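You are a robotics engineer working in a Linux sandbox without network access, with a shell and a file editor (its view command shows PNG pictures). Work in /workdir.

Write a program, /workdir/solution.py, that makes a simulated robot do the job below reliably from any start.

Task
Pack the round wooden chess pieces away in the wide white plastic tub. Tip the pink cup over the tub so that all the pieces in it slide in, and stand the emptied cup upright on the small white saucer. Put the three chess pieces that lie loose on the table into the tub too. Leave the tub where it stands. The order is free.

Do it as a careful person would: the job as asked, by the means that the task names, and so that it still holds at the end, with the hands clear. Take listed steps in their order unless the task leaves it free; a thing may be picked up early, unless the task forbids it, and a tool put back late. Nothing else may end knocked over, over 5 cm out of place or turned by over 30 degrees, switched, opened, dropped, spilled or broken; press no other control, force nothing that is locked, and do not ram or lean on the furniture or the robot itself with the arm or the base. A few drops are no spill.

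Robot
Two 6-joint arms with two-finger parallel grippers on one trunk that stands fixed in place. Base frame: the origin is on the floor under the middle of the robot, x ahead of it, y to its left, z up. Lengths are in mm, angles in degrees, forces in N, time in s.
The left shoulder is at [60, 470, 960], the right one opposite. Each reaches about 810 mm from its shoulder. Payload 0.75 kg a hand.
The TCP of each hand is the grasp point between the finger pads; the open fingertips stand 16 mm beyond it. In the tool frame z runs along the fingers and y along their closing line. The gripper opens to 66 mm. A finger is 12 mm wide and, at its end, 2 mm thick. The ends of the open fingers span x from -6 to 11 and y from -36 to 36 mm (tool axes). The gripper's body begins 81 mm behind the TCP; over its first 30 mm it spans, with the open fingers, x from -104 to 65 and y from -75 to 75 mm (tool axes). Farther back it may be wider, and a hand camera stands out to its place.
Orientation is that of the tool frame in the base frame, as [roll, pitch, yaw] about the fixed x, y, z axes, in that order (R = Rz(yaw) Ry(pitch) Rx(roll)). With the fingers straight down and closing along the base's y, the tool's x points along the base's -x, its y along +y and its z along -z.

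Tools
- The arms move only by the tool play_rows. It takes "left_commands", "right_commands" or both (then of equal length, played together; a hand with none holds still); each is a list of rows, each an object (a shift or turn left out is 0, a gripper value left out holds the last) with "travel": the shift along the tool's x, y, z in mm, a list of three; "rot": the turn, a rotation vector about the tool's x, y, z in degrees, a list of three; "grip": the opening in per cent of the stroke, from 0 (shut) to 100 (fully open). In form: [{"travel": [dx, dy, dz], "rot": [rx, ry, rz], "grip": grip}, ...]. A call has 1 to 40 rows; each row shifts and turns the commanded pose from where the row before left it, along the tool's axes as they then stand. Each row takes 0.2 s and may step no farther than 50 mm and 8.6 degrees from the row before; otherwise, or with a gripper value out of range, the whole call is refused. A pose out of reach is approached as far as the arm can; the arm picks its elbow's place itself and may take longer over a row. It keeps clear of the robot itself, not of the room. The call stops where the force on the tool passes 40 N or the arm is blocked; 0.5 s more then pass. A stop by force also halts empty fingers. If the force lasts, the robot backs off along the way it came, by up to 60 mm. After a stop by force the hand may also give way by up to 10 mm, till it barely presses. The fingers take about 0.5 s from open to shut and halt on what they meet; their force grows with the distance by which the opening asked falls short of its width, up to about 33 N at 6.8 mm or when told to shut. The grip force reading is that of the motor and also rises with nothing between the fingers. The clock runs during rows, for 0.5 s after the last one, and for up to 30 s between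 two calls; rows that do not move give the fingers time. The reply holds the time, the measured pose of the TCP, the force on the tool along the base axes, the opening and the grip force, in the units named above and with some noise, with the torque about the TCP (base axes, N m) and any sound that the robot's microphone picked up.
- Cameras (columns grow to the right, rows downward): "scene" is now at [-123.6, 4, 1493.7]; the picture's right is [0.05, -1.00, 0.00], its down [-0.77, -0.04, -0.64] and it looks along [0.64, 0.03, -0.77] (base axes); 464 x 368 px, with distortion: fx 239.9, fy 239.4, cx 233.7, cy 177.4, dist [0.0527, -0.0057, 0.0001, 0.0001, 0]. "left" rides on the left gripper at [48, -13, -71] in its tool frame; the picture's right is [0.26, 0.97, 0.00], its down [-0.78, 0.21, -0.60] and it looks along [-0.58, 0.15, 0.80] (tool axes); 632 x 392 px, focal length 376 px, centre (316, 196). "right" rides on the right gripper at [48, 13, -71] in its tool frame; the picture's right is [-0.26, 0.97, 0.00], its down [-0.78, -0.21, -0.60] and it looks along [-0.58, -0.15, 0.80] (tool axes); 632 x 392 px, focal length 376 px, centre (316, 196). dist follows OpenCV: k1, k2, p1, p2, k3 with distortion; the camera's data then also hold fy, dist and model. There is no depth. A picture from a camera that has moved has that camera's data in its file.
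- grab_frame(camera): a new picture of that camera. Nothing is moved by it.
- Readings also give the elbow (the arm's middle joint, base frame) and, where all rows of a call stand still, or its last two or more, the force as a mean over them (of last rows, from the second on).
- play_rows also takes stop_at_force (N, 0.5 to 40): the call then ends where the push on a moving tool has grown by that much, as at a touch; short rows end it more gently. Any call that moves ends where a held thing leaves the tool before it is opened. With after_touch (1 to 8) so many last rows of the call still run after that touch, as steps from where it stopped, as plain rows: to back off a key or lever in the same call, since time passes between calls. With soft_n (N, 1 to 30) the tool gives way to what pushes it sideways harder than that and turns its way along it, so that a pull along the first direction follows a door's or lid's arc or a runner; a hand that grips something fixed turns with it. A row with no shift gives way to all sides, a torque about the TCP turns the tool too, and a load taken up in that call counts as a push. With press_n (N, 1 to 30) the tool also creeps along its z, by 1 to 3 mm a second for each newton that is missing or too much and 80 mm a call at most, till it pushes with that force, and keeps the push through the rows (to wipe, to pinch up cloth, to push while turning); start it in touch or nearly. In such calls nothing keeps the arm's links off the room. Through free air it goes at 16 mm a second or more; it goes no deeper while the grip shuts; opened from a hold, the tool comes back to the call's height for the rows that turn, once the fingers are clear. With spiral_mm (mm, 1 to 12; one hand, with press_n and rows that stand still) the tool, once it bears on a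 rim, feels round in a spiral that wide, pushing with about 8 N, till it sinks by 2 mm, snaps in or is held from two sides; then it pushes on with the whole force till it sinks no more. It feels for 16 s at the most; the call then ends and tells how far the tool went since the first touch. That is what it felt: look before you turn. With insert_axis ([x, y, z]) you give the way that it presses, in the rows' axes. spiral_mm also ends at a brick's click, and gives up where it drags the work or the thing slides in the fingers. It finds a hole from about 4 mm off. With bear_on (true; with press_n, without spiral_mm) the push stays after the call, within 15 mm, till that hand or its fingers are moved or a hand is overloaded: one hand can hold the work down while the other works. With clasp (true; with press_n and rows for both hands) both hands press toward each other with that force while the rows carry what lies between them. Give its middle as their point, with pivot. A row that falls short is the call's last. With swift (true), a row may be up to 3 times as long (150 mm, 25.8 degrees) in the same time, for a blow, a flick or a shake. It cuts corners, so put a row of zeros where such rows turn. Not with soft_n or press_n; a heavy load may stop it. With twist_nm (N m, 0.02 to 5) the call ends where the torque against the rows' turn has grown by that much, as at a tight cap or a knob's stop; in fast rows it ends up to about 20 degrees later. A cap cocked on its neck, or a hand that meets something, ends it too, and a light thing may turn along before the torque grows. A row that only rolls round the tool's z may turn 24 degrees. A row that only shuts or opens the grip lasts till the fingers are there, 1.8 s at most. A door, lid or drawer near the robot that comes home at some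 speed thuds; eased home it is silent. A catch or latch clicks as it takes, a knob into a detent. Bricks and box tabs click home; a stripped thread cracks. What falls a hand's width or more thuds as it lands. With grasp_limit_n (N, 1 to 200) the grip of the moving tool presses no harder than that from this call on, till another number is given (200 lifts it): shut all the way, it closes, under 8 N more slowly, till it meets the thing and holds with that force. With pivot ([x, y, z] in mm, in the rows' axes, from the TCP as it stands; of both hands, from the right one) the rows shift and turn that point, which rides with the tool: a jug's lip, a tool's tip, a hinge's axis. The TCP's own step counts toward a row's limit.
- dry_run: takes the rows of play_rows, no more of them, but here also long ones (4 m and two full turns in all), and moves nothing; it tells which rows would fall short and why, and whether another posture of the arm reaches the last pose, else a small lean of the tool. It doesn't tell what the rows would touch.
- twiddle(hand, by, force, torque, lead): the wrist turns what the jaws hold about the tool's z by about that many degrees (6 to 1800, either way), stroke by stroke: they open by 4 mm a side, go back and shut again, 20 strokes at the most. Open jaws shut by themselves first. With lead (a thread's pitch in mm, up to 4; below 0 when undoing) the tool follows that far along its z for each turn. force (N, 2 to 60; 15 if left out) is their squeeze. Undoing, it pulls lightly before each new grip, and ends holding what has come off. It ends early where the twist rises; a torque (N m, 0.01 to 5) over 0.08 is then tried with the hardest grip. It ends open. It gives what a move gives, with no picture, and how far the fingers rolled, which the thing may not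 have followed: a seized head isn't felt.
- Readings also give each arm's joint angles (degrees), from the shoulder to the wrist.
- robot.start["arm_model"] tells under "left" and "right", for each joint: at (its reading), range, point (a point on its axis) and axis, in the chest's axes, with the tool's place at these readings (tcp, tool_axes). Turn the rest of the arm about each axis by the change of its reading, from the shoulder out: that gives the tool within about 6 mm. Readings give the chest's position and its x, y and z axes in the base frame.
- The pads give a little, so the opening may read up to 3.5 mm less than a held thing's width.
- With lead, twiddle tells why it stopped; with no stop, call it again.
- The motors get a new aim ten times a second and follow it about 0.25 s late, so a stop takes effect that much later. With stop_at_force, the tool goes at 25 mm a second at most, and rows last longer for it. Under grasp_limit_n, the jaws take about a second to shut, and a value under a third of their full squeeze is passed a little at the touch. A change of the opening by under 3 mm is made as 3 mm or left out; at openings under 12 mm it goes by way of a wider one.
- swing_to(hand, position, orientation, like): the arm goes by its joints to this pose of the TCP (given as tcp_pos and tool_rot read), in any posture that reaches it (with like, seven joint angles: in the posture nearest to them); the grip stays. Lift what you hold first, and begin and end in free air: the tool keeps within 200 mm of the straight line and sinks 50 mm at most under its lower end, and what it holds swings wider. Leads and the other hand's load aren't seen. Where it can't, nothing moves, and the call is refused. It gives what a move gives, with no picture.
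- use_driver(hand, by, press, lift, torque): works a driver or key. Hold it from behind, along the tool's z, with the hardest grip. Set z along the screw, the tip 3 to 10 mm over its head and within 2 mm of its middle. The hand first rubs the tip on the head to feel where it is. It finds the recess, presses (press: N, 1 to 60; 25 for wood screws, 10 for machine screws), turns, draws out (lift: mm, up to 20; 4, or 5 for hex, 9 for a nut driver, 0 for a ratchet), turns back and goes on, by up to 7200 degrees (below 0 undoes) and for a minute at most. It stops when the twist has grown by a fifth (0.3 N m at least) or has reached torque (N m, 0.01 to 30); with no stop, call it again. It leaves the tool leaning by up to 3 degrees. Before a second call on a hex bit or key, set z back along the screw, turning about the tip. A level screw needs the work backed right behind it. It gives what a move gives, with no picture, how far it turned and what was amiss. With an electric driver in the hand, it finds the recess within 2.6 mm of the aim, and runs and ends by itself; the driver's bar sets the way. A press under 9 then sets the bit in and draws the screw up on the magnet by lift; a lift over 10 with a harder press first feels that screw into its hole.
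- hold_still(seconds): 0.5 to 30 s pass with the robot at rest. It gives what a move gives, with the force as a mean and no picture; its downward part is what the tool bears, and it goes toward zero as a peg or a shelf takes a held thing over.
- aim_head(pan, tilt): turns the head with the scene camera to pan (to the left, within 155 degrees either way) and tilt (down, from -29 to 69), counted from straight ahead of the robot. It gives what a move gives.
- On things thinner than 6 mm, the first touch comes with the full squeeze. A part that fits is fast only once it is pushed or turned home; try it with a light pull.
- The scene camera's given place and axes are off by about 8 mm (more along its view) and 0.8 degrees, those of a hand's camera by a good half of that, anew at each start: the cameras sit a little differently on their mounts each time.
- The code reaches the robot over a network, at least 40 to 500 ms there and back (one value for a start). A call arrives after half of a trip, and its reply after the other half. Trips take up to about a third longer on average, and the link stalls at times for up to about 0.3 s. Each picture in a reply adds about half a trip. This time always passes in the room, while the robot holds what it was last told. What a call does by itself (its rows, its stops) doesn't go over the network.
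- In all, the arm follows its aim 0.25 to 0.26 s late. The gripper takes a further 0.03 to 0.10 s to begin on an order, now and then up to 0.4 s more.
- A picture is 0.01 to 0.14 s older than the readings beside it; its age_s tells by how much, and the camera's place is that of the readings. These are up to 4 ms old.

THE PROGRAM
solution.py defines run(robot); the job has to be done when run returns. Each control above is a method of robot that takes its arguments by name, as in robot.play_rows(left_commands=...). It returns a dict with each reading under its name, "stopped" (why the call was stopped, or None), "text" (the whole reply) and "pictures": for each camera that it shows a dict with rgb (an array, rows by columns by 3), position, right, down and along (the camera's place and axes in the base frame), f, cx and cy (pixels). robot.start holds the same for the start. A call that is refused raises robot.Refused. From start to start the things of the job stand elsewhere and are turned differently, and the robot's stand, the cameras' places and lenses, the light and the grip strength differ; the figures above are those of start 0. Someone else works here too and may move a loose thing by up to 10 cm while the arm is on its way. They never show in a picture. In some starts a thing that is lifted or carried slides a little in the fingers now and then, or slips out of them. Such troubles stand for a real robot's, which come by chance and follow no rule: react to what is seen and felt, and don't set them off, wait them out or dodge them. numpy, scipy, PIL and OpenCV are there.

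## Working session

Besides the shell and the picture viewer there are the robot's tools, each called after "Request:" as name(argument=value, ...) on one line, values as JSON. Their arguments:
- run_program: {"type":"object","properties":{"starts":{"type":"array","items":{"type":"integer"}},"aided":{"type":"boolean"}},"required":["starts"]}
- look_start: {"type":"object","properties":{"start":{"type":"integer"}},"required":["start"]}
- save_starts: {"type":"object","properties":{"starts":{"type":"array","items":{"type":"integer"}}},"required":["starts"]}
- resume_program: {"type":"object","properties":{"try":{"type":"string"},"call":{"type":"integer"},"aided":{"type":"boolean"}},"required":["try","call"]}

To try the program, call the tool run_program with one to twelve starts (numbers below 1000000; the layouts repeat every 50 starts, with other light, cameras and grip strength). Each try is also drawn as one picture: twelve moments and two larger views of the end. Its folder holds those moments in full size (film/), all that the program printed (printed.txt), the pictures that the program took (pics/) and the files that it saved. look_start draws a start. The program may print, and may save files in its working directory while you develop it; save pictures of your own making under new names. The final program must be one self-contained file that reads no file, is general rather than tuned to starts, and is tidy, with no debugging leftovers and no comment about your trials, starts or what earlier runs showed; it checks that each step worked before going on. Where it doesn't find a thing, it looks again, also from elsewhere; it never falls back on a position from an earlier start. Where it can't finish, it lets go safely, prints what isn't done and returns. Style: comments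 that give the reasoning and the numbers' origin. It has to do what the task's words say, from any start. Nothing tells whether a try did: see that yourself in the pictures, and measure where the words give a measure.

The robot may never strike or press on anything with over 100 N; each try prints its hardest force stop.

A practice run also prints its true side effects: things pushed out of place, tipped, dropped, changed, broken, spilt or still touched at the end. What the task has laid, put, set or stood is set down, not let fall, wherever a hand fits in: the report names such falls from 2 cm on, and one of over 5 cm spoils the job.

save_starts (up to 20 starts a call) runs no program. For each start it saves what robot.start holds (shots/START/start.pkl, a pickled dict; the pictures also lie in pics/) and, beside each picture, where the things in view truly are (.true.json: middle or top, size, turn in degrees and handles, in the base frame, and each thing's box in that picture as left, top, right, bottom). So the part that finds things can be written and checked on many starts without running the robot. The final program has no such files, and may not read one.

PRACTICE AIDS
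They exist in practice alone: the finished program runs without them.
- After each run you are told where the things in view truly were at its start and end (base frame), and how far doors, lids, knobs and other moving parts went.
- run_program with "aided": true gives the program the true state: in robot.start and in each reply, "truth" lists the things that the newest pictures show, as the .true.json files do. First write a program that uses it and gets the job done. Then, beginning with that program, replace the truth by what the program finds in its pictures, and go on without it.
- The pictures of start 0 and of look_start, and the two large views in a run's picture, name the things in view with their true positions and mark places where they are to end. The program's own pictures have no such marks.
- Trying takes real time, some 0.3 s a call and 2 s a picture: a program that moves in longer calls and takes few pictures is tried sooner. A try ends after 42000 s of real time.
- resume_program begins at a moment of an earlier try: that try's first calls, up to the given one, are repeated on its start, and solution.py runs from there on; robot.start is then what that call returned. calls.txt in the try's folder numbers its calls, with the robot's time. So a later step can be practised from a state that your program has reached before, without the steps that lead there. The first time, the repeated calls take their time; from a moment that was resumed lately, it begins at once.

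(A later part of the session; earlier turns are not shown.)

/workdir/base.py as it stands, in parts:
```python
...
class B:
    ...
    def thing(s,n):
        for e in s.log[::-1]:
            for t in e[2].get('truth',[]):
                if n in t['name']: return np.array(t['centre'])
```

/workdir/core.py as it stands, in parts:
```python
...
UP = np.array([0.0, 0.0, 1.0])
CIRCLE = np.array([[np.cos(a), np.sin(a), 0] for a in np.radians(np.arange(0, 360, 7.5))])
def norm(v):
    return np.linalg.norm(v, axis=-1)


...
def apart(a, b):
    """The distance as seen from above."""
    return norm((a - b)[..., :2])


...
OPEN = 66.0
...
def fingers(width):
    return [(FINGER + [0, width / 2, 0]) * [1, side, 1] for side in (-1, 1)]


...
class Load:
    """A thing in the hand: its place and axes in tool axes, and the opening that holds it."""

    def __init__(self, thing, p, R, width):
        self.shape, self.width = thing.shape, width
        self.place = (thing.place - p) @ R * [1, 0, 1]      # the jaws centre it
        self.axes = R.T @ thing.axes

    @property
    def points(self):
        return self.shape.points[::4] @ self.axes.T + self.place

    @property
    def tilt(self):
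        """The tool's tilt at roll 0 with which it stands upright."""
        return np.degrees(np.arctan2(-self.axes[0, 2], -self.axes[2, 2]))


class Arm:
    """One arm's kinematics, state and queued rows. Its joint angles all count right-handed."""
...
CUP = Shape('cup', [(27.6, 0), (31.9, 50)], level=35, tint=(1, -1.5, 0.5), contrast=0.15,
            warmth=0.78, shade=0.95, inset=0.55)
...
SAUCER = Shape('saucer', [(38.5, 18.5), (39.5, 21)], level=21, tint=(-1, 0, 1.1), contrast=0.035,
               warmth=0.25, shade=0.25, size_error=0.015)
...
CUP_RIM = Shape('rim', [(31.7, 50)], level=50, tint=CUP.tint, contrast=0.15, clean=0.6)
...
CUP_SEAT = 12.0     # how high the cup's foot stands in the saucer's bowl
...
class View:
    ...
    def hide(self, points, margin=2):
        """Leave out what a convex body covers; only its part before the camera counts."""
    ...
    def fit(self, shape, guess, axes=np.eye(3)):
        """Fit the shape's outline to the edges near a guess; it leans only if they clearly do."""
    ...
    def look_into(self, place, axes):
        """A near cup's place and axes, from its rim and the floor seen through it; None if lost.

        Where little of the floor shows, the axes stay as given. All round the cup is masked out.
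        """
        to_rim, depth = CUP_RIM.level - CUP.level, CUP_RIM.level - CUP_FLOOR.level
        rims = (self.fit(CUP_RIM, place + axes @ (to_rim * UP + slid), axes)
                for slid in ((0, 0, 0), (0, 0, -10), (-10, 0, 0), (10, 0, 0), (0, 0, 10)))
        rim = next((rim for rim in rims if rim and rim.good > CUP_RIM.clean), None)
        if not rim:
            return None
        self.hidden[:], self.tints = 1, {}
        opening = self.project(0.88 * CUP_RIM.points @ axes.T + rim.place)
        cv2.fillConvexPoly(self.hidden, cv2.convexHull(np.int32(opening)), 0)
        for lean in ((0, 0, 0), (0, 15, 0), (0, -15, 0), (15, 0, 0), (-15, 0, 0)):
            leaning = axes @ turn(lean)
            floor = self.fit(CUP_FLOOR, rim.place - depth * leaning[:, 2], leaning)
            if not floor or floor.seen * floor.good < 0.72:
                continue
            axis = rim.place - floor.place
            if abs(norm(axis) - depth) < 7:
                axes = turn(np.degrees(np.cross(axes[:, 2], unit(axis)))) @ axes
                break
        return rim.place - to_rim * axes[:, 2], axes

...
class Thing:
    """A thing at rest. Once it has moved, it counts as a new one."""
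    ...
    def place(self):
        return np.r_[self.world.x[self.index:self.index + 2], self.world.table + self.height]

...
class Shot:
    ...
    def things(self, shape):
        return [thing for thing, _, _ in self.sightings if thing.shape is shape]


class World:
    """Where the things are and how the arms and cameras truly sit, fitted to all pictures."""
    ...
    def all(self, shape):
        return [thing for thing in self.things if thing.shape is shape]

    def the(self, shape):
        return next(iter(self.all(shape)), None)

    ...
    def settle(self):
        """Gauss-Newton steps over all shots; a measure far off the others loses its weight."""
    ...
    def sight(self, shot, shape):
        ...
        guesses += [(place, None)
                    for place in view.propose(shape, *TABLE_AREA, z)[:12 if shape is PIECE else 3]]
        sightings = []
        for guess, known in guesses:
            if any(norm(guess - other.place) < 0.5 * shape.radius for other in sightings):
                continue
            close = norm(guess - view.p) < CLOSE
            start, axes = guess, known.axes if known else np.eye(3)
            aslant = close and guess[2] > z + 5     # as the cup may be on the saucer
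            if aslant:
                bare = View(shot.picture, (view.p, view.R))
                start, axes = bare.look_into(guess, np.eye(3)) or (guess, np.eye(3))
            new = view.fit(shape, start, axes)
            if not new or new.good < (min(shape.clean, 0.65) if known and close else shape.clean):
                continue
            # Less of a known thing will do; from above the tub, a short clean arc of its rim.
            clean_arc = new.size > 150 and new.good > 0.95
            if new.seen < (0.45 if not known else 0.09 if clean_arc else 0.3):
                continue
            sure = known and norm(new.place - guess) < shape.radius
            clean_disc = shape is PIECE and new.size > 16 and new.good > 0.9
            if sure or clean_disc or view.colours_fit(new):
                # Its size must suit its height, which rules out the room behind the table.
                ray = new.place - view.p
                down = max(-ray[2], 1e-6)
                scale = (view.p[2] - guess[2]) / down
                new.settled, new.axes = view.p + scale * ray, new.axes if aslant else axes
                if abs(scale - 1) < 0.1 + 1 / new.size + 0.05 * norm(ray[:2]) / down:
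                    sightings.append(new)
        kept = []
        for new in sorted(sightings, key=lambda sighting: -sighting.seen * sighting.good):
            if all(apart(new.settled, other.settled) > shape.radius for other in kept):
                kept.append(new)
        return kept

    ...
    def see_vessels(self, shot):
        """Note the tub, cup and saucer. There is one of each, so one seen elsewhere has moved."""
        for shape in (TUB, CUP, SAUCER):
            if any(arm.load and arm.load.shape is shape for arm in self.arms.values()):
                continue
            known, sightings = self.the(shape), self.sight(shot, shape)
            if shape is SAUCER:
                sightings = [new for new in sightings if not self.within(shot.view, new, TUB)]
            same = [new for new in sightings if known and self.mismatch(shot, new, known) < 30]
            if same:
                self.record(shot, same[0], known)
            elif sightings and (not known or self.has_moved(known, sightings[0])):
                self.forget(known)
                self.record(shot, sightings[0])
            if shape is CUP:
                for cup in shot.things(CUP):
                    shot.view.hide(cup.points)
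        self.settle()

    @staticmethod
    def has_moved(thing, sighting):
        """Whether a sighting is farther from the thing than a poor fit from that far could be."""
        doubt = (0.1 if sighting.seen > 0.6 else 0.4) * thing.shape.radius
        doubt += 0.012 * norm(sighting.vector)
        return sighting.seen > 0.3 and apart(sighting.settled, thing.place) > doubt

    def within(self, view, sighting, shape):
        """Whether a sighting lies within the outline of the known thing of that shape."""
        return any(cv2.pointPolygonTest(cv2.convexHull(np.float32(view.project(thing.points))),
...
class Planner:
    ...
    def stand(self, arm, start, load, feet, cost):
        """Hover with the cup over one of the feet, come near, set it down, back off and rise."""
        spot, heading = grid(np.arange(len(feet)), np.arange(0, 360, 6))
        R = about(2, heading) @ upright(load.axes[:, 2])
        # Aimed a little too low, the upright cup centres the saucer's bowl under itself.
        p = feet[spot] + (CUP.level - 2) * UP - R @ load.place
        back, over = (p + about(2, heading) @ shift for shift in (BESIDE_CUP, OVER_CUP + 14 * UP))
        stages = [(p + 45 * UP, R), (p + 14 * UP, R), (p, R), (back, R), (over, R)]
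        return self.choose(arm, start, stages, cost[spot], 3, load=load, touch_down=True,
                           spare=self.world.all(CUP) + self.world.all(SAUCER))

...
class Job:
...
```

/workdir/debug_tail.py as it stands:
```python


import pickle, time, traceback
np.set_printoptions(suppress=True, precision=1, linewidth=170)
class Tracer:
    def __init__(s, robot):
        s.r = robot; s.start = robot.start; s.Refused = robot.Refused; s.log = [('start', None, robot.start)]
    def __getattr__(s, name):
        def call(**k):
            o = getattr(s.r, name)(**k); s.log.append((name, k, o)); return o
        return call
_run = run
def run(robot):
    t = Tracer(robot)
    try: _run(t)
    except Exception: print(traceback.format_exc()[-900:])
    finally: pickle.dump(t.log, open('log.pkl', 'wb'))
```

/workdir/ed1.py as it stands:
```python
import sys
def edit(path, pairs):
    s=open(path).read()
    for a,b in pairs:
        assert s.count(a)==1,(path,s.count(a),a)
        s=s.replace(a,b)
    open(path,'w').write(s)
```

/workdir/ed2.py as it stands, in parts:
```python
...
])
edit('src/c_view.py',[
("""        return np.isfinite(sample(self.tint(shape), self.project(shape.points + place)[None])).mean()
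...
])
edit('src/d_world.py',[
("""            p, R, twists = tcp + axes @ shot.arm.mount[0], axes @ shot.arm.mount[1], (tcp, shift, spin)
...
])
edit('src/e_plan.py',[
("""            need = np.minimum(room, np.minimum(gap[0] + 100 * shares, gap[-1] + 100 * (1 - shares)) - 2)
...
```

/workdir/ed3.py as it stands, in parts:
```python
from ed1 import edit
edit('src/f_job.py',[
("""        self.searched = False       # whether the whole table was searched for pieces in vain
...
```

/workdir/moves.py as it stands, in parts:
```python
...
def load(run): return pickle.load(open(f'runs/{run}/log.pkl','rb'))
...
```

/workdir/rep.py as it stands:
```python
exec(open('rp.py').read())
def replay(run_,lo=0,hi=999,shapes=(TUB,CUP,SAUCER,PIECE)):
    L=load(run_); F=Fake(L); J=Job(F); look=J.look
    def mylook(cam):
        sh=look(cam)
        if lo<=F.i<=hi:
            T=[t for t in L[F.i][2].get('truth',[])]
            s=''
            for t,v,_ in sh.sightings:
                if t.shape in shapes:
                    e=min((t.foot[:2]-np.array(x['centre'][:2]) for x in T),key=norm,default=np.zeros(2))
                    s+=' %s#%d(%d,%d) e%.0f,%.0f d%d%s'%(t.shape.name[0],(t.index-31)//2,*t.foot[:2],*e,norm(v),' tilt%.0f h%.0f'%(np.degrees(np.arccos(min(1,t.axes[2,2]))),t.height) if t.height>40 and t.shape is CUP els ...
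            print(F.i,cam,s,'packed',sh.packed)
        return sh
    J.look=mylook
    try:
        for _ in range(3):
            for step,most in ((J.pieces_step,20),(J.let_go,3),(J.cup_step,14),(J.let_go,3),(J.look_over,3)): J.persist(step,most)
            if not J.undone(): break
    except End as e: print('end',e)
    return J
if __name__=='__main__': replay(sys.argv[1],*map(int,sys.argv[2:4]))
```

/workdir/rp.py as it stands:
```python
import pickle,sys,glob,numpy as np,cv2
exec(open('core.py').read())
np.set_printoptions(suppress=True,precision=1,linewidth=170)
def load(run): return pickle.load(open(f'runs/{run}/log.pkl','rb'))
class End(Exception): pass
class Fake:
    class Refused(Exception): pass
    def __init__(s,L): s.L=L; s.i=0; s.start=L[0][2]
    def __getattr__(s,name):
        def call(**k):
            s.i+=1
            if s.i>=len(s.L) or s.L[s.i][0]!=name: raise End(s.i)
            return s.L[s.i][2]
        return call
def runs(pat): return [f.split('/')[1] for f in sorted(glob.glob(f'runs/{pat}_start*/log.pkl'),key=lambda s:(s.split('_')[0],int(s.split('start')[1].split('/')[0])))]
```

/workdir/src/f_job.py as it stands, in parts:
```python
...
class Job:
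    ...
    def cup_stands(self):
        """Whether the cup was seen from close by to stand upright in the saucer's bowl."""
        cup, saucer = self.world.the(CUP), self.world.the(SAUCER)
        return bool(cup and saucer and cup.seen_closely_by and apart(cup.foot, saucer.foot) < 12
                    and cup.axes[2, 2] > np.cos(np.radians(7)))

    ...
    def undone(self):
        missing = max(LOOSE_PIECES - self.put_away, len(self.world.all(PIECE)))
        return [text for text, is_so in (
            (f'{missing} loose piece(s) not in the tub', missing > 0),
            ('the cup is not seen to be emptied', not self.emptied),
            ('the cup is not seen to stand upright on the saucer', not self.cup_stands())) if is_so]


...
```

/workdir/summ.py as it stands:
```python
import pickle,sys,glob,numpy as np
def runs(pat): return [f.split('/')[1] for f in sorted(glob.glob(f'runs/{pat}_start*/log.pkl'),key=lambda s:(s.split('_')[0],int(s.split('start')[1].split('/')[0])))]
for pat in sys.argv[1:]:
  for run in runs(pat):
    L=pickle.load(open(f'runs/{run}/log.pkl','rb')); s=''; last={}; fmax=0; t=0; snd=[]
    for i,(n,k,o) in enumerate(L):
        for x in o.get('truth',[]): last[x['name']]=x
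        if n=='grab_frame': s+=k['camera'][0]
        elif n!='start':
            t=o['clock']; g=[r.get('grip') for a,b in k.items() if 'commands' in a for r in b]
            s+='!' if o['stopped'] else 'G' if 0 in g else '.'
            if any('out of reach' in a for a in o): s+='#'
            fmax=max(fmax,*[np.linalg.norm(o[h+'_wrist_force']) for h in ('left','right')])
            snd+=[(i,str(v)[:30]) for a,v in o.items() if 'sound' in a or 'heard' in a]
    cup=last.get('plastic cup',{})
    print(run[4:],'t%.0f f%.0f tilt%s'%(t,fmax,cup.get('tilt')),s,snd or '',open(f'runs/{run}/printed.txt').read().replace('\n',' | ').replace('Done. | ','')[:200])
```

```bash
cd /workdir && cat > drag.py <<'E'
# how far the cup moves in the call that sets it down and backs off, in the hand's heading frame
import pickle,sys,glob,numpy as np
np.set_printoptions(suppress=True,precision=1,linewidth=170)
rows=[]
for f in sorted(sum([glob.glob(f'runs/{p}_start*/log.pkl') for p in sys.argv[1:]],[])):
    L=pickle.load(open(f,'rb')); last={}; prev=None
    for i,(n,k,o) in enumerate(L):
        before=dict(last)
        for t in o.get('truth',[]): last[t['name']]=t
        if n!='play_rows': continue
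        for h in ('left','right'):
            if prev and 50<prev[h+'_gripper_width']<62 and o[h+'_gripper_width']>65 and i+1<len(L):
                for t in L[i+1][2].get('truth',[]): last[t['name']]=t
                a,b=before['plastic cup'],last['plastic cup']; c,d=before['dipping dish'],last['dipping dish']
                yaw=np.radians(prev[h+'_tool_rot'][2]); R=np.array([[np.cos(yaw),np.sin(yaw)],[-np.sin(yaw),np.cos(yaw)]])
                reach=np.hypot(a['centre'][0]-60,abs(470*(1 if h=='left' else -1)-a['centre'][1]))
                rows.append((np.hypot(*np.subtract(b['centre'],a['centre'])[:2]),f.split('/')[1],h,'z0',a['centre'][2],'cup',R@np.subtract(b['centre'],a['centre'])[:2],'dish',R@np.subtract(d['centre'],c['centre'])[:2],'dyaw',b['yaw']-a['yaw'],'tilt',a['tilt'],b['tilt'],'reach %d'%reach,'w',prev[h+'_gripper_width'],'dt %.1f'%(o['clock']-prev['clock'])))
        prev=o
rows.sort(key=lambda r:-r[0]); print(len(rows),'median',np.median([r[0] for r in rows]))
for r in rows[:14]: print('%.1f'%r[0],*r[1:])
print('--- most tilted'); 
for r in sorted(rows,key=lambda r:-r[13])[:10]: print('%.1f'%r[0],*r[1:])
E
python3 drag.py 013 014 015 016 017 018 019
```

```text
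80 median 2.0
17.7 019_start162 right z0 777.0 cup [-12.9 -12.1] dish [0.1 1. ] dyaw -53.0 tilt 0 25 reach 666 w 56.8 dt 2.6
16.6 019_start162 right z0 776.0 cup [-15.4   6.2] dish [-1.5 -1.4] dyaw 24.0 tilt 1 20 reach 666 w 57.8 dt 2.6
13.0 019_start162 right z0 774.0 cup [-12.7   2.9] dish [-14.8   5. ] dyaw 1.0 tilt 0 0 reach 664 w 56.6 dt 2.8
7.3 013_start2 left z0 787.0 cup [6.  4.1] dish [0. 0.] dyaw -2.0 tilt 2 0 reach 338 w 57.0 dt 2.2
5.0 013_start2 left z0 786.0 cup [4.5 2.2] dish [-1.3  2.7] dyaw 7.0 tilt 1 9 reach 334 w 61.0 dt 2.5
4.1 014_start19 left z0 778.0 cup [ 3.9 -1.4] dish [ 0.8 -0.5] dyaw 0.0 tilt 1 1 reach 370 w 60.8 dt 2.7
3.6 013_start15 left z0 778.0 cup [ 1.7 -3.2] dish [ 0.9 -2.7] dyaw 0.0 tilt 1 0 reach 408 w 55.5 dt 2.7
3.6 016_start67 left z0 780.0 cup [ 3.2 -1.6] dish [-0.4 -1.4] dyaw 0.0 tilt 1 0 reach 498 w 55.9 dt 2.8
3.2 013_start11 left z0 781.0 cup [ 1.5 -2.8] dish [0. 0.] dyaw -1.0 tilt 3 3 reach 413 w 55.5 dt 2.6
3.2 016_start63 left z0 779.0 cup [-0.7 -3.1] dish [-0.7 -3.1] dyaw -9.0 tilt 4 1 reach 425 w 53.1 dt 2.6
3.2 018_start116 left z0 779.0 cup [2.1 2.4] dish [-1.5  2.6] dyaw 3.0 tilt 1 0 reach 400 w 59.1 dt 2.6
3.2 018_start118 left z0 779.0 cup [-2.4  2. ] dish [-1.5  1.6] dyaw 0.0 tilt 1 0 reach 440 w 56.5 dt 2.4
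3.2 019_start120 left z0 780.0 cup [ 3.1 -0.6] dish [-0.9  0.5] dyaw -1.0 tilt 1 5 reach 404 w 58.5 dt 2.8
3.0 015_start57 left z0 780.0 cup [ 2.6 -1.5] dish [0.5 0.9] dyaw 0.0 tilt 1 1 reach 412 w 59.4 dt 2.5
--- most tilted
17.7 019_start162 right z0 777.0 cup [-12.9 -12.1] dish [0.1 1. ] dyaw -53.0 tilt 0 25 reach 666 w 56.8 dt 2.6
16.6 019_start162 right z0 776.0 cup [-15.4   6.2] dish [-1.5 -1.4] dyaw 24.0 tilt 1 20 reach 666 w 57.8 dt 2.6
1.0 014_start28 left z0 779.0 cup [ 0.9 -0.5] dish [ 3.4 -4.2] dyaw 1.0 tilt 19 20 reach 470 w 55.4 dt 2.7
5.0 013_start2 left z0 786.0 cup [4.5 2.2] dish [-1.3  2.7] dyaw 7.0 tilt 1 9 reach 334 w 61.0 dt 2.5
2.8 014_start23 left z0 786.0 cup [ 0.1 -2.8] dish [ 0.1 -1.4] dyaw -3.0 tilt 1 7 reach 465 w 60.0 dt 2.4
2.0 018_start112 right z0 778.0 cup [1.4 1.4] dish [ 0.7 -0.7] dyaw 0.0 tilt 1 6 reach 666 w 58.4 dt 2.4
0.0 013_start4 left z0 778.0 cup [0. 0.] dish [-2.8 -0.6] dyaw -11.0 tilt 0 6 reach 359 w 58.0 dt 3.0
3.2 019_start120 left z0 780.0 cup [ 3.1 -0.6] dish [-0.9  0.5] dyaw -1.0 tilt 1 5 reach 404 w 58.5 dt 2.8
1.0 017_start100 left z0 778.0 cup [ 1.  -0.2] dish [0.2 1. ] dyaw -8.0 tilt 0 5 reach 317 w 57.7 dt 2.6
2.8 015_start55 left z0 778.0 cup [ 1.2 -2.6] dish [ 2.2 -2.9] dyaw -6.0 tilt 0 4 reach 427 w 57.4 dt 2.3
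```

```bash
cd /workdir && cat > h2.py <<'E'
exec(open('rep.py').read().split("if __name__")[0])
import io,contextlib
from multiprocessing import Pool
def one(run_):
    out=[]; see=World.see_hold
    def see_hold(self,shot):
        l=shot.arm.load; p0=l.place.copy()
        r=see(self,shot)
        foot=l.place-CUP.level*l.axes[:,2]
        tips=np.vstack([f[:4] for f in fingers(OPEN)])
        out.append((run_,((tips-foot)@l.axes[:,2]).min(),p0,l.place.copy(),l.tilt)); return r
    World.see_hold=see_hold
    with contextlib.redirect_stdout(io.StringIO()): replay(run_)
    World.see_hold=see
    return out[1:2]
if __name__=='__main__':
    R=sum([runs(p) for p in sys.argv[1:]],[])
    with Pool(2) as P: res=sum(P.map(one,R),[])
    h=np.array([r[1] for r in res]); print(len(h),h.mean(),h.std())
    for r in sorted(res,key=lambda r:r[1]): print(r[0],'%.1f'%r[1],r[2],r[3],'%.0f'%r[4])
E
python3 h2.py 015 016 019
```

```text
36 18.396529909665816 3.173928608653075
016_start63 9.1 [ 2.8  0.6 -2. ] [ -0.4   1.3 -13.5] -40
019_start162 11.6 [ 2.1  0.4 -3.9] [ 5.   0.2 -8.4] -41
016_start68 14.7 [ 1.9  0.8 -7.4] [ 1.3  0.9 -8.5] -45
015_start29 14.8 [ 1.1  0.3 -4.5] [ 2.3  0.2 -6.7] -43
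016_start66 15.3 [ 2.6 -0.5 -6. ] [ 2.8 -0.2 -6.5] -46
016_start61 15.4 [ 2.5 -0.8 -5.8] [ 2.8 -0.8 -6. ] -46
019_start123 15.8 [ 4.   0.3 -2. ] [ 3.3  0.3 -4.1] -46
019_start121 16.1 [ 3.3 -0.  -4.5] [ 3.5 -0.  -4.7] -46
019_start122 16.7 [ 1.9  0.4 -3.4] [ 1.5  0.4 -4.5] -40
016_start71 17.0 [ 0.1 -0.4 -5.1] [ 0.4 -0.2 -5.5] -44
015_start50 17.2 [ 1.1 -0.1 -4.9] [ 1.4 -0.  -5.2] -47
019_start124 17.3 [ 2.6  0.4 -3.5] [ 2.7  0.4 -3.8] -46
015_start76 17.6 [ 3.4  0.  -2.7] [ 2.8  0.7 -2.9] -46
016_start70 17.9 [ 0.7 -0.3 -3.3] [ 0.1  0.3 -5.4] -45
015_start55 18.1 [ 2.3  0.1 -2.8] [ 2.3  0.4 -3.2] -46
016_start60 18.2 [-1.6 -0.1 -3.9] [-3.6 -0.2 -8.1] -44
015_start56 18.6 [-0.   0.5  4.2] [ 4.4 -0.2  0.7] -39
019_start126 18.7 [ 5.   0.9 -0.9] [ 5.1  1.  -1. ] -54
015_start59 18.9 [ 4.5 -0.2  2.1] [ 4.8 -0.2  1.8] -46
019_start161 18.9 [-0.1 -0.5 -3.2] [ 0.3 -0.3 -3.7] -46
019_start127 19.0 [ 1.9 -0.2 -2.2] [ 1.8 -0.3 -2.3] -47
015_start23 19.2 [ 0.4 -0.1 -3.1] [ 0.4 -0.  -3.1] -45
015_start53 19.5 [ 0.8 -0.6 -2.4] [ 1.  -0.6 -2.6] -47
019_start125 19.6 [ 0.3 -0.2 -2.8] [ 0.3 -0.2 -2.8] -47
016_start67 19.6 [ 1.5  0.1 -1.4] [ 1.7  0.1 -1.5] -47
016_start62 19.7 [ 1.2  0.4 -2.2] [ 1.2  0.3 -2.2] -47
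019_start120 19.8 [ 1.5  0.3 -1.4] [ 1.6  0.2 -1.5] -46
019_start129 19.9 [-0.6 -0.6 -3.4] [-0.5 -0.7 -3.5] -46
015_start51 20.1 [3.4 0.5 0.2] [ 1.1  0.9 -3.4] -53
019_start128 20.1 [-0.7 -1.4 -1.6] [ 0.1 -1.2 -2.6] -46
016_start65 20.4 [ 1.8 -0.3 -0.1] [ 1.8 -0.2 -0.2] -46
015_start28 20.7 [ 0.6 -0.9 -1.3] [ 0.6 -1.  -1.2] -46
016_start64 23.5 [-1.8  0.4  1.2] [-1.7  0.3  1. ] -46
015_start57 24.0 [-0.8 -0.5  2.8] [-0.7 -0.5  2.7] -46
016_start69 24.5 [0.9 0.5 5.4] [0.9 0.4 5.3] -46
015_start58 24.9 [-1.   0.5  5. ] [-0.4  0.4  4.4] -46
```

```bash
cd /workdir && cp core.py core_019.py && cat > ed4.py <<'E'
from ed1 import edit
edit('src/c_view.py',[
("""        rims = (self.fit(CUP_RIM, place + axes @ (to_rim * UP + slid), axes)
                for slid in ((0, 0, 0), (0, 0, -10), (-10, 0, 0), (10, 0, 0), (0, 0, 10)))
""","""        slides = np.vstack([np.zeros(3), -10 * np.eye(3)[::-1], 10 * np.eye(3)])
        rims = (self.fit(CUP_RIM, place + axes @ (to_rim * UP + slid), axes) for slid in slides)
"""),
])
edit('src/d_world.py',[
("""    @property
    def points(self):
        return self.shape.points @ self.axes.T + self.place


class Shot""","""    @property
    def points(self):
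        return self.shape.points @ self.axes.T + self.place

    @property
    def raised(self):
        \"\"\"Whether it was seen from close by to stand on something.\"\"\"
        return bool(self.seen_closely_by) and self.height > self.shape.level + CUP_SEAT / 2


class Shot"""),
("""            aslant = close and guess[2] > z + 5     # as the cup may be on the saucer
            if aslant:
""","""            at_saucer = close and shape is CUP and any(
                apart(guess, saucer.place) < 45 for saucer in self.all(SAUCER))
            if at_saucer:       # in its bowl the cup stands higher, and it may lean
"""),
("""                scale = (view.p[2] - guess[2]) / down
                new.settled, new.axes = view.p + scale * ray, new.axes if aslant else axes
""","""                rest = z + CUP_SEAT * (new.place[2] > z + CUP_SEAT / 2) if at_saucer else guess[2]
                scale = (view.p[2] - rest) / down
                new.settled, new.axes = view.p + scale * ray, new.axes if at_saucer else axes
"""),
("""                    shot.view.hide(cup.points)
        self.settle()
""","""                    shot.view.hide(cup.points)
        self.settle()
        if shot.things(CUP) and self.the(SAUCER) and not shot.things(SAUCER):
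            self.follow_cup(self.the(CUP), self.the(SAUCER))

    def follow_cup(self, cup, saucer):
        \"\"\"A saucer hidden under the cup may have been dragged along; its bowl centres the cup.\"\"\"
        middle = cup.foot + CUP.height / 2 * cup.axes[:, 2]
        if cup.raised and 6 < apart(middle, saucer.place) < 30:
            self.things.remove(saucer)
            Thing(self, SAUCER, np.r_[middle[:2], saucer.place[2]])
"""),
("""        return sighting.seen > 0.3 and apart(sighting.settled, thing.place) > doubt
""","""        return sighting.seen > 0.3 and norm(sighting.settled - thing.place) > doubt
"""),
])
edit('src/e_plan.py',[
("""        # Aimed a little too low, the upright cup centres the saucer's bowl under itself.
        p = feet[spot] + (CUP.level - 2) * UP - R @ load.place
""","""        # Aimed a little too low, the upright cup centres the saucer's bowl under itself. But
        # the fingertips must stay clear of the saucer's rim, or they would drag it away.
        tips = ((np.vstack(fingers(OPEN)) - load.place) @ load.axes[:, 2]).min()
        height = max(CUP.level - 2, SAUCER.height - CUP_SEAT + 6 - tips)
        p = feet[spot] + height * UP - R @ load.place
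"""),
])
edit('src/f_job.py',[
("""        return bool(cup and saucer and cup.seen_closely_by and apart(cup.foot, saucer.foot) < 12
""","""        return bool(cup and saucer and cup.raised and apart(cup.foot, saucer.foot) < 12
"""),
])
E
python3 ed4.py && sh build.sh && awk 'length>100 {print FILENAME":"FNR": "length}' core.py; python3 rep.py 019_start162 30 70 | cut -c1-200; cat > allrep.py <<'E'
exec(open('rep.py').read().split("if __name__")[0])
import io,contextlib
from multiprocessing import Pool
def one(run_):
    b=io.StringIO()
    with contextlib.redirect_stdout(b): J=replay(run_,1,0)
    c,s=J.world.the(CUP),J.world.the(SAUCER)
    return run_,b.getvalue().strip(),J.undone(),J.robot.i==len(J.robot.L)-1
if __name__=='__main__':
    with Pool(2) as P: res=P.map(one,sum([runs(p) for p in sys.argv[1:]],[]))
    print(len(res),'replayed; odd ones:')
    for r in res:
        if r[1] or r[2] or not r[3]: print(r)
E
python3 allrep.py 015 016 019
```

```text
30 left  t#0(369,-97) e-1,2 d616 packed 0
32 left  t#0(369,-97) e-1,3 d619 packed 0
33 scene  t#0(369,-97) e-1,3 d875 packed 0
34 right  packed 0
37 right  c#6(689,-296) e1,4 d144 tilt1 h47 packed 0Traceback (most recent call last):
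  File "/workdir/rep.py", line 22, in <module>
    if __name__=='__main__': replay(sys.argv[1],*map(int,sys.argv[2:4]))
                             ~~~~~~^^^^^^^^^^^^^^^^^^^^^^^^^^^^^^^^^^^^^
  File "/workdir/rep.py", line 18, in replay
    for step,most in ((J.pieces_step,20),(J.let_go,3),(J.cup_step,14),(J.let_go,3),(J.look_over,3)): J.persist(step,most)
                                                                                                     ~~~~~~~~~^^^^^^^^^^^
  File "<string>", line 1578, in persist
  File "<string>", line 1598, in look_over
  File "/workdir/rep.py", line 5, in mylook
    sh=look(cam)
  File "<string>", line 1287, in look
KeyError: 'scene'
multiprocessing.pool.RemoteTraceback: 
"""
Traceback (most recent call last):
  File "/workdir/allrep.py", line 6, in one
    with contextlib.redirect_stdout(b): J=replay(run_,1,0)
                                          ~~~~~~^^^^^^^^^^
  File "<string>", line 18, in replay
  File "<string>", line 1578, in persist
  File "<string>", line 1598, in look_over
  File "<string>", line 5, in mylook
  File "<string>", line 1287, in look
KeyError: 'scene'
"""

The above exception was the direct cause of the following exception:

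Traceback (most recent call last):
  File "/workdir/allrep.py", line 10, in <module>
    with Pool(2) as P: res=P.map(one,sum([runs(p) for p in sys.argv[1:]],[]))
                           ~~~~~^^^^^^^^^^^^^^^^^^^^^^^^^^^^^^^^^^^^^^^^^^^^^
KeyError: 'scene'
```

```bash
cd /workdir && sed -i "s/if s.i>=len(s.L) or s.L\[s.i\]\[0\]!=name: raise End(s.i)/if s.i>=len(s.L) or s.L[s.i][0]!=name or s.L[s.i][1].get('camera')!=k.get('camera'): raise End(s.i)/" rp.py && grep -n "raise End" rp.py && diff <(cat src/*.py) core.py && grep -c follow_cup core.py && python3 allrep.py 015 016 019 && python3 kin.py 2>&1 | tail -8
```

```text
12:            if s.i>=len(s.L) or s.L[s.i][0]!=name or s.L[s.i][1].get('camera')!=k.get('camera'): raise End(s.i)
2
36 replayed; odd ones:
('019_start162', 'end 39', [], False)
22 t66 cpu0.9 c23 l15 hands235 tilt0 q5 30 l:p t12 l:p t36 r:p(aside 335,-1) t0 l:p t24 pour h98 past50 l:c t46 
23 t64 cpu0.8 c22 l14 hands176 tilt1 q5 31 l:p t24 l:p t36 r:p(aside 337,-37) t0 l:p t24 pour h98 past50 l:c t46 
24 t60 cpu0.6 c20 l14 hands385 tilt1 q5 26 r:p t18 r:p t24 r:p t36 pour h139 past15 l:c t46 
25 t57 cpu0.7 c20 l14 hands263 tilt1 q5 26 r:p t30 r:p t30 r:p t30 pour h140 past32 l:c t46 
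26 t72 cpu0.8 c24 l16 hands337 tilt0 q5 19 r:p t24 r:p t30 r:p t36 l:c t46 pour h97 past50 r:c t46 
27 t61 cpu0.6 c20 l14 hands287 tilt2 q5 21 l:p t24 r:p t24 r:p t24 pour h111 past49 l:c t46 
28 t59 cpu0.7 c19 l13 hands267 tilt1 q5 35 l:p t18 r:p t18 l:p t30 pour h98 past49 l:c t46 
29 t57 cpu0.7 c20 l14 hands314 tilt0 q5 31 l:p t12 l:p t24 r:p t36 pour h98 past49 l:c t46 
```

```bash
cd /workdir && cat > miss_tail.py <<'E'

# Practice harness: misplaces the first set-down, to exercise the retry.
_stand_cup = Job.stand_cup
def stand_cup(self, arm, aside=False):
    if aside or hasattr(self, 'missed'):
        return _stand_cup(self, arm, aside)
    self.missed = True
    rng = np.random.default_rng(int(abs(self.robot.start['left_tcp_pos'][0] * 10 + self.robot.start['right_tcp_pos'][1] * 70)))
    off = rng.uniform(11, 18) * CIRCLE[rng.integers(48)]
    print('TEST miss', off)
    spot = self.plan.saucer_spot
    self.plan.saucer_spot = lambda: (spot()[0] + off + 4 * UP, spot()[1])
    try: _stand_cup(self, arm)
    finally: del self.plan.saucer_spot
Job.stand_cup = stand_cup
E
cat core.py debug_tail.py miss_tail.py > solution.py && python3 -c "import solution"
```

```text
(no output)
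```

Request:
run_program(starts=[150,151,153,155,158,162,176,212], aided=true)

```text
start 150: the program ran to its end; ended at 78 s after 79 calls; force stops 0; side effects: none; picture: runs/020_start150/film.png
truly, at the start (base frame, mm): plastic cup middle [400.0, 200.0, 755.0], turned 90.0 degrees; coconut basin middle [498.0, -2.0, 760.0], turned -107.0 degrees; red adviser chess piece middle [400.0, 200.0, 755.0], turned 90.0 degrees; red elephant chess piece middle [400.0, 200.0, 741.0], turned 90.0 degrees; dipping dish middle [243.0, 213.0, 741.0], turned 34.0 degrees; black general chess piece middle [573.0, -273.0, 737.0], turned 49.0 degrees; black elephant chess piece middle [364.0, -176.0, 737.0], turned -63.0 degrees; red horse chess piece middle [330.0, -42.0, 737.0], turned -158.0 degrees; folding table middle [450.0, 0.0, 365.0], turned 90.0 degrees
truly, at the end (base frame, mm): plastic cup middle [245.0, 210.0, 769.0], turned -18.0 degrees; coconut basin middle [498.0, -2.0, 760.0], turned -107.0 degrees; red adviser chess piece middle [447.0, -15.0, 741.0], turned 83.0 degrees; red elephant chess piece middle [483.0, 53.0, 741.0], turned -61.0 degrees; dipping dish middle [243.0, 213.0, 741.0], turned 34.0 degrees; black general chess piece middle [526.0, -2.0, 741.0], turned 118.0 degrees; black elephant chess piece middle [471.0, 15.0, 741.0], turned -103.0 degrees; red horse chess piece middle [487.0, -39.0, 741.0], turned -145.0 degrees
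Stuck: no hand gets at the loose pieces
TEST miss [-9.9 -9.9  0. ]
Stuck: the cup is nowhere to be seen
Stuck: the cup is nowhere to be seen
Stuck: the cup is nowhere to be seen
Not done: the cup is not seen to stand upright on the saucer

start 151: the program ran to its end; ended at 74 s after 60 calls; force stops 0; side effects: none; picture: runs/020_start151/film.png
truly, at the start (base frame, mm): plastic cup middle [450.0, 150.0, 755.0], turned 90.0 degrees; coconut basin middle [562.0, -16.0, 760.0], turned -85.0 degrees; red adviser chess piece middle [450.0, 150.0, 755.0], turned 90.0 degrees; red elephant chess piece middle [450.0, 150.0, 741.0], turned 90.0 degrees; dipping dish middle [233.0, 33.0, 741.0], turned 175.0 degrees; black general chess piece middle [567.0, -307.0, 737.0], turned 139.0 degrees; black elephant chess piece middle [272.0, -107.0, 737.0], turned 24.0 degrees; red horse chess piece middle [340.0, 25.0, 737.0], turned -136.0 degrees
truly, at the end (base frame, mm): plastic cup middle [234.0, 34.0, 768.0], turned 67.0 degrees; coconut basin middle [566.0, -20.0, 760.0], turned -85.0 degrees; red adviser chess piece middle [510.0, -9.0, 741.0], turned -66.0 degrees; red elephant chess piece middle [597.0, 32.0, 749.0], turned -122.0 degrees; dipping dish middle [234.0, 34.0, 741.0], turned 178.0 degrees; black general chess piece middle [558.0, -46.0, 741.0], turned 152.0 degrees; black elephant chess piece middle [605.0, -10.0, 741.0], turned 85.0 degrees; red horse chess piece middle [542.0, -4.0, 741.0], turned 163.0 degrees
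TEST miss [ 6.4 11.   0. ]
Done.

start 153: the program ran to its end; ended at 60 s after 51 calls; force stops 0; side effects: none; picture: runs/020_start153/film.png
truly, at the start (base frame, mm): plastic cup middle [400.0, 200.0, 755.0], turned 90.0 degrees; coconut basin middle [530.0, 0.0, 760.0], turned 90.0 degrees; red adviser chess piece middle [400.0, 200.0, 755.0], turned 90.0 degrees; red elephant chess piece middle [400.0, 200.0, 741.0], turned 90.0 degrees; dipping dish middle [258.0, 227.0, 741.0], turned 100.0 degrees; black general chess piece middle [431.0, -204.0, 737.0], turned -90.0 degrees; black elephant chess piece middle [355.0, 5.0, 737.0], turned 44.0 degrees; red horse chess piece middle [280.0, -109.0, 737.0], turned 4.0 degrees
truly, at the end (base frame, mm): plastic cup middle [260.0, 228.0, 769.0], turned 93.0 degrees; coconut basin middle [530.0, 0.0, 760.0], turned 90.0 degrees; red adviser chess piece middle [477.0, 11.0, 741.0], turned 110.0 degrees; red elephant chess piece middle [472.0, -13.0, 749.0], turned 160.0 degrees; dipping dish middle [259.0, 227.0, 741.0], turned 102.0 degrees; black general chess piece middle [519.0, -33.0, 741.0], turned -141.0 degrees; black elephant chess piece middle [516.0, 36.0, 741.0], turned 138.0 degrees; red horse chess piece middle [557.0, -3.0, 741.0], turned -133.0 degrees
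TEST miss [ 4.6 11.1  0. ]
Stuck: no hand gets at the cup
Stuck: no hand gets at the cup
Stuck: no hand gets at the cup
Not done: the cup is not seen to stand upright on the saucer

start 155: the program ran to its end; ended at 84 s after 54 calls; force stops 0; side effects: none; picture: runs/020_start155/film.png
truly, at the start (base frame, mm): plastic cup middle [450.0, 150.0, 755.0], turned 90.0 degrees; coconut basin middle [580.0, -50.0, 760.0], turned 90.0 degrees; red adviser chess piece middle [450.0, 150.0, 755.0], turned 90.0 degrees; red elephant chess piece middle [450.0, 150.0, 741.0], turned 90.0 degrees; dipping dish middle [303.0, 117.0, 741.0], turned -175.0 degrees; black general chess piece middle [585.0, -215.0, 737.0], turned -5.0 degrees; black elephant chess piece middle [421.0, -260.0, 737.0], turned 127.0 degrees; red horse chess piece middle [293.0, -29.0, 737.0], turned 132.0 degrees
truly, at the end (base frame, mm): plastic cup middle [297.0, 116.0, 771.0], turned 62.0 degrees; coconut basin middle [580.0, -51.0, 760.0], turned 90.0 degrees; red adviser chess piece middle [304.0, 118.0, 765.0], turned -22.0 degrees; dipping dish middle [303.0, 117.0, 741.0], turned -175.0 degrees; black general chess piece middle [612.0, -48.0, 741.0], turned 124.0 degrees; black elephant chess piece middle [562.0, -77.0, 741.0], turned 95.0 degrees; red horse chess piece middle [553.0, -36.0, 741.0], turned 100.0 degrees
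TEST miss [-13.1  10.1   0. ]
Not done: the cup is not seen to be emptied

start 158: the program ran to its end; ended at 203 s after 217 calls; force stops 0; side effects: harm booked: melted (ice block, law home: 0.0 to 0.0682); picture: runs/020_start158/film.png
truly, at the start (base frame, mm): plastic cup middle [450.0, 200.0, 755.0], turned 90.0 degrees; coconut basin middle [559.0, 15.0, 760.0], turned 175.0 degrees; red adviser chess piece middle [450.0, 200.0, 755.0], turned 90.0 degrees; dipping dish middle [243.0, 168.0, 741.0], turned 74.0 degrees; black general chess piece middle [396.0, -276.0, 737.0], turned -6.0 degrees; black elephant chess piece middle [485.0, -137.0, 737.0], turned -37.0 degrees; red horse chess piece middle [308.0, -37.0, 737.0], turned -15.0 degrees; folding table middle [500.0, 0.0, 365.0], turned 90.0 degrees
truly, at the end (base frame, mm): plastic cup middle [245.0, 169.0, 767.0], turned 48.0 degrees; coconut basin middle [559.0, 15.0, 760.0], turned 175.0 degrees; red adviser chess piece middle [492.0, 36.0, 750.0], turned 105.0 degrees; red elephant chess piece middle [547.0, 52.0, 755.0], turned -141.0 degrees; dipping dish middle [242.0, 168.0, 741.0], turned 74.0 degrees; black general chess piece middle [542.0, 0.0, 755.0], turned -105.0 degrees; black elephant chess piece middle [546.0, -4.0, 741.0], turned -71.0 degrees; red horse chess piece middle [542.0, 45.0, 741.0], turned 33.0 degrees
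TEST miss [-11.   -1.4   0. ]
Not done: the cup is not seen to stand upright on the saucer

start 162: the program ran to its end; ended at 83 s after 91 calls; force stops 0; side effects: none; picture: runs/020_start162/film.png
truly, at the start (base frame, mm): plastic cup middle [500.0, -300.0, 755.0], turned -90.0 degrees; coconut basin middle [370.0, -100.0, 760.0], turned -90.0 degrees; red adviser chess piece middle [500.0, -300.0, 755.0], turned -90.0 degrees; dipping dish middle [703.0, -293.0, 741.0], turned -126.0 degrees; black general chess piece middle [416.0, 106.0, 737.0], turned 142.0 degrees; black elephant chess piece middle [502.0, 78.0, 737.0], turned -75.0 degrees; red horse chess piece middle [569.0, 27.0, 737.0], turned 163.0 degrees; detergent tablet middle [230.0, -140.0, 743.0], turned -90.0 degrees; detergent tablet middle [230.0, -100.0, 743.0], turned -90.0 degrees; detergent tablet tray middle [230.0, -100.0, 737.0], turned -90.0 degrees; detergent tablet middle [230.0, -60.0, 743.0], turned -90.0 degrees
truly, at the end (base frame, mm): plastic cup middle [702.0, -295.0, 767.0], turned 164.0 degrees; coconut basin middle [370.0, -100.0, 760.0], turned -90.0 degrees; red adviser chess piece middle [358.0, -151.0, 741.0], turned 21.0 degrees; red elephant chess piece middle [348.0, -176.0, 758.0], turned 103.0 degrees; dipping dish middle [702.0, -295.0, 741.0], turned -125.0 degrees; black general chess piece middle [354.0, -71.0, 741.0], turned 170.0 degrees; black elephant chess piece middle [344.0, -113.0, 741.0], turned -135.0 degrees; red horse chess piece middle [397.0, -115.0, 741.0], turned 139.0 degrees; detergent tablet middle [230.0, -140.0, 743.0], turned -90.0 degrees; detergent tablet middle [230.0, -100.0, 743.0], turned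 -90.0 degrees; detergent tablet tray middle [230.0, -100.0, 737.0], turned -90.0 degrees; detergent tablet middle [230.0, -60.0, 743.0], turned -90.0 degrees
TEST miss [10.4 -6.   0. ]
Stuck: no hand gets at the cup
Stuck: no hand gets at the cup
Not done: the cup is not seen to stand upright on the saucer

start 176: the program ran to its end; ended at 60 s after 37 calls; force stops 0; side effects: none; picture: runs/020_start176/film.png
truly, at the start (base frame, mm): plastic cup middle [500.0, 100.0, 755.0], turned 90.0 degrees; coconut basin middle [630.0, -100.0, 760.0], turned 90.0 degrees; red adviser chess piece middle [500.0, 100.0, 755.0], turned 90.0 degrees; dipping dish middle [313.0, 21.0, 741.0], turned 119.0 degrees; black general chess piece middle [485.0, -279.0, 737.0], turned -18.0 degrees; black elephant chess piece middle [356.0, -117.0, 737.0], turned 131.0 degrees; red horse chess piece middle [486.0, 15.0, 737.0], turned 49.0 degrees
truly, at the end (base frame, mm): plastic cup middle [314.0, 25.0, 767.0], turned 145.0 degrees; coconut basin middle [631.0, -99.0, 760.0], turned 90.0 degrees; red adviser chess piece middle [596.0, -53.0, 741.0], turned 14.0 degrees; red elephant chess piece middle [574.0, -111.0, 749.0], turned -138.0 degrees; dipping dish middle [313.0, 27.0, 741.0], turned 119.0 degrees; black general chess piece middle [645.0, -104.0, 741.0], turned 133.0 degrees; black elephant chess piece middle [603.0, -122.0, 741.0], turned -49.0 degrees; red horse chess piece middle [601.0, -123.0, 755.0], turned 26.0 degrees
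TEST miss [ 0.  13.8  0. ]
Done.

start 212: the program ran to its end; ended at 76 s after 52 calls; force stops 0; side effects: none; picture: runs/020_start212/film.png
truly, at the start (base frame, mm): plastic cup middle [500.0, -300.0, 755.0], turned -90.0 degrees; coconut basin middle [370.0, -100.0, 760.0], turned -90.0 degrees; red adviser chess piece middle [500.0, -300.0, 755.0], turned -90.0 degrees; dipping dish middle [703.0, -293.0, 741.0], turned -126.0 degrees; black general chess piece middle [416.0, 106.0, 737.0], turned 142.0 degrees; black elephant chess piece middle [502.0, 78.0, 737.0], turned -75.0 degrees; red horse chess piece middle [569.0, 27.0, 737.0], turned 163.0 degrees; detergent tablet middle [230.0, -60.0, 743.0], turned -90.0 degrees; detergent tablet middle [230.0, -140.0, 743.0], turned -90.0 degrees; detergent tablet middle [230.0, -100.0, 743.0], turned -90.0 degrees; detergent tablet tray middle [230.0, -100.0, 737.0], turned -90.0 degrees
truly, at the end (base frame, mm): plastic cup middle [698.0, -290.0, 767.0], turned 178.0 degrees; coconut basin middle [370.0, -100.0, 760.0], turned -90.0 degrees; red adviser chess piece middle [338.0, -148.0, 741.0], turned 35.0 degrees; red elephant chess piece middle [318.0, -122.0, 741.0], turned -102.0 degrees; dipping dish middle [696.0, -289.0, 741.0], turned -135.0 degrees; black general chess piece middle [355.0, -69.0, 741.0], turned 121.0 degrees; black elephant chess piece middle [366.0, -129.0, 741.0], turned -75.0 degrees; red horse chess piece middle [395.0, -89.0, 741.0], turned 119.0 degrees; detergent tablet middle [230.0, -140.0, 743.0], turned -90.0 degrees; detergent tablet middle [230.0, -100.0, 743.0], turned -90.0 degrees; detergent tablet tray middle [230.0, -100.0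, 737.0], turned -90.0 degrees; detergent tablet middle [230.0, -60.0, 743.0], turned -90.0 degrees
TEST miss [-13.4   5.5   0. ]
Done.
```

```bash
cd /workdir && cp core.py core_020.py && python3 summ.py 020 | cut -c1-190; python3 moves.py 020_start155 | sed -n 22,60p | cut -c1-250
```

```text
start150 t77 f28 tilt27 .rG.rl..rG.rl..rG.r..l.lG.lr.rsl..ls.slr.r.r.l.l.r.r.r.r.r.l.l.l.r.r.r.l.slslsl  Stuck: no hand gets at the loose pieces | TEST miss [-9.9 -9.9  0. ] | Stuck: the cup
start151 t73 f29 tilt1 .r.rrG.rl..rG.rl..s.r.rG.rl..l.lG.lr.rsl..lsl.l.lG.rsl..l.sl  TEST miss [ 6.4 11.   0. ] | 
start153 t59 f29 tilt26 .rrG.rl..lG.l..rs.r.rG.rl..l.lG.lr.rsl..lsls.slslsl  TEST miss [ 4.6 11.1  0. ] | Stuck: no hand gets at the cup | Stuck: no hand gets at the cup | Stuck: no hand get
start155 t81 f29 tilt37 .rrG.rl..rG.r..rG.rl..l.lG.l.rl.lr.rsl.l.rsl..l.slslsl  TEST miss [-13.1  10.1   0. ] | Not done: the cup is not seen to be emptied | 
start158 t202 f26 tilt20 .llG.lr..r.rG.rl..s.rG.rl..l.lGG.lr.rsl..l.ls.l.ls.l.ls.l.ls.l.ls.l.l.l.l.l.ls.l.ls.l.ls.l.sl.ls.l.ls.l.l.l.ls.l.ls.l.l.l.l.l.l.l.ls.l.ls.l.ls.l.ls.l.l.l.l.l.l.sl.l.
start162 t82 f34 tilt19 .llG.lr..lG.l.lG.lr..lG.lr..r.rG.rl..lsr..r.rs.rsrsrsrsrsrsrsrsr.rs.r.sr.r.rs.rsrsrsrs.srsr  TEST miss [10.4 -6.   0. ] | Stuck: no hand gets at the cup | Stuck: no h
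start176 t59 f30 tilt17 .rG.r..rG.rl..rG.r..r.rG.rl.lsr..r.sr  TEST miss [ 0.  13.8  0. ] | 
start212 t75 f34 tilt19 .llG.l..lG.lr..lG.lr..r.rG.rl.lsr..rsrsrsrsrsrsrr.sr  TEST miss [-13.4   5.5   0. ] | 
20 grab left |  
21 play {'r': 4} t30.1 L[ 332  403 1010] w66 R[604 -45 758] w44  | black general [612 -48 741] 
22 play {'l': 9, 'r': 9} t32.8 L[344 145 851] w66 R[ 333 -404 1010] w66  |  
23 grab left |  
24 play {'l': 2} t34.4 L[468 190 825] w66 R[ 331 -405 1010] w66  |  
25 grab left |  
26 play {'l': 6} t37.6 L[440 146 753] w55 R[ 331 -405 1010] w66  | cup [448 151 755] 
27 play {'l': 11} t40.6 L[560 -23 862] w56 R[ 330 -405 1010] w66  | cup [566 -21 841] tilt37 ; red adviser [562 -15 836] tilt37 ; red elephant [566 -23 825] tilt37 
28 grab left | red adviser [564 -15 836] tilt37 ; red elephant [568 -24 826] tilt37 
29 play {'l': 40} t49.8 L[282 126 833] w56 R[ 330 -405 1010] w66  | cup [284 126 820] tilt37 ; red adviser [291 128 815] tilt37 ; red elephant [283 122 804] tilt37 
30 grab right | cup [284 125 818] tilt37 ; red adviser [291 127 813] tilt37 ; red elephant [283 122 802] tilt37 
31 grab left |  
32 play {'l': 7} t52.8 L[559 -25 865] w56 R[ 330 -405 1011] w66  | cup [565 -22 844] tilt37 ; red adviser [564 -16 839] tilt38 ; red elephant [568 -24 828] tilt37 
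33 grab left | cup [567 -23 844] tilt38 ; red adviser [566 -16 839] tilt38 ; red elephant [570 -24 828] tilt38 
34 grab right |  
35 play {'l': 34} t61.3 L[295 112 830] w56 R[ 329 -406 1011] w66  | cup [296 113 818] tilt37 ; red adviser [303 114 812] tilt37 ; red elephant [295 110 802] tilt37 
36 grab right |  
37 grab scene |  
38 grab left | cup [296 113 816] tilt37 ; red elephant [295 110 800] tilt37 
39 play {'l': 10} t65.3 L[555 -28 867] w56 R[ 329 -406 1011] w66  | cup [562 -24 845] tilt37 ; red adviser [561 -17 839] tilt37 ; red elephant [565 -25 829] tilt37 
40 grab left | red elephant [567 -25 829] tilt38 
41 play {'l': 35} t73.6 L[297 115 833] w56 R[ 329 -406 1012] w66  | cup [300 116 822] tilt39 ; red adviser [306 119 816] tilt39 ; red elephant [297 115 806] tilt39 
42 grab right |  
43 grab scene |  
44 grab left |  
45 play {'l': 2} t76.0 L[297 118 794] w56 R[ 329 -406 1012] w66  | cup [300 118 782] tilt39 ; red adviser [307 122 776] tilt39 ; red elephant [297 117 767] tilt39 
46 play {'l': 8} t78.5 L[339 141 863] w66 R[ 329 -406 1012] w66  | cup [297 116 771] tilt37 ; red adviser [304 118 765] tilt37 ; red elephant [296 116 754] tilt37 
47 grab left |  
48 play {'l': 6} t80.9 L[ 334  401 1010] w66 R[ 329 -406 1012] w66  |  
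49 grab scene |  
50 grab left |  
51 grab scene |  
52 grab left |  
53 grab scene |  
54 grab left |  
```

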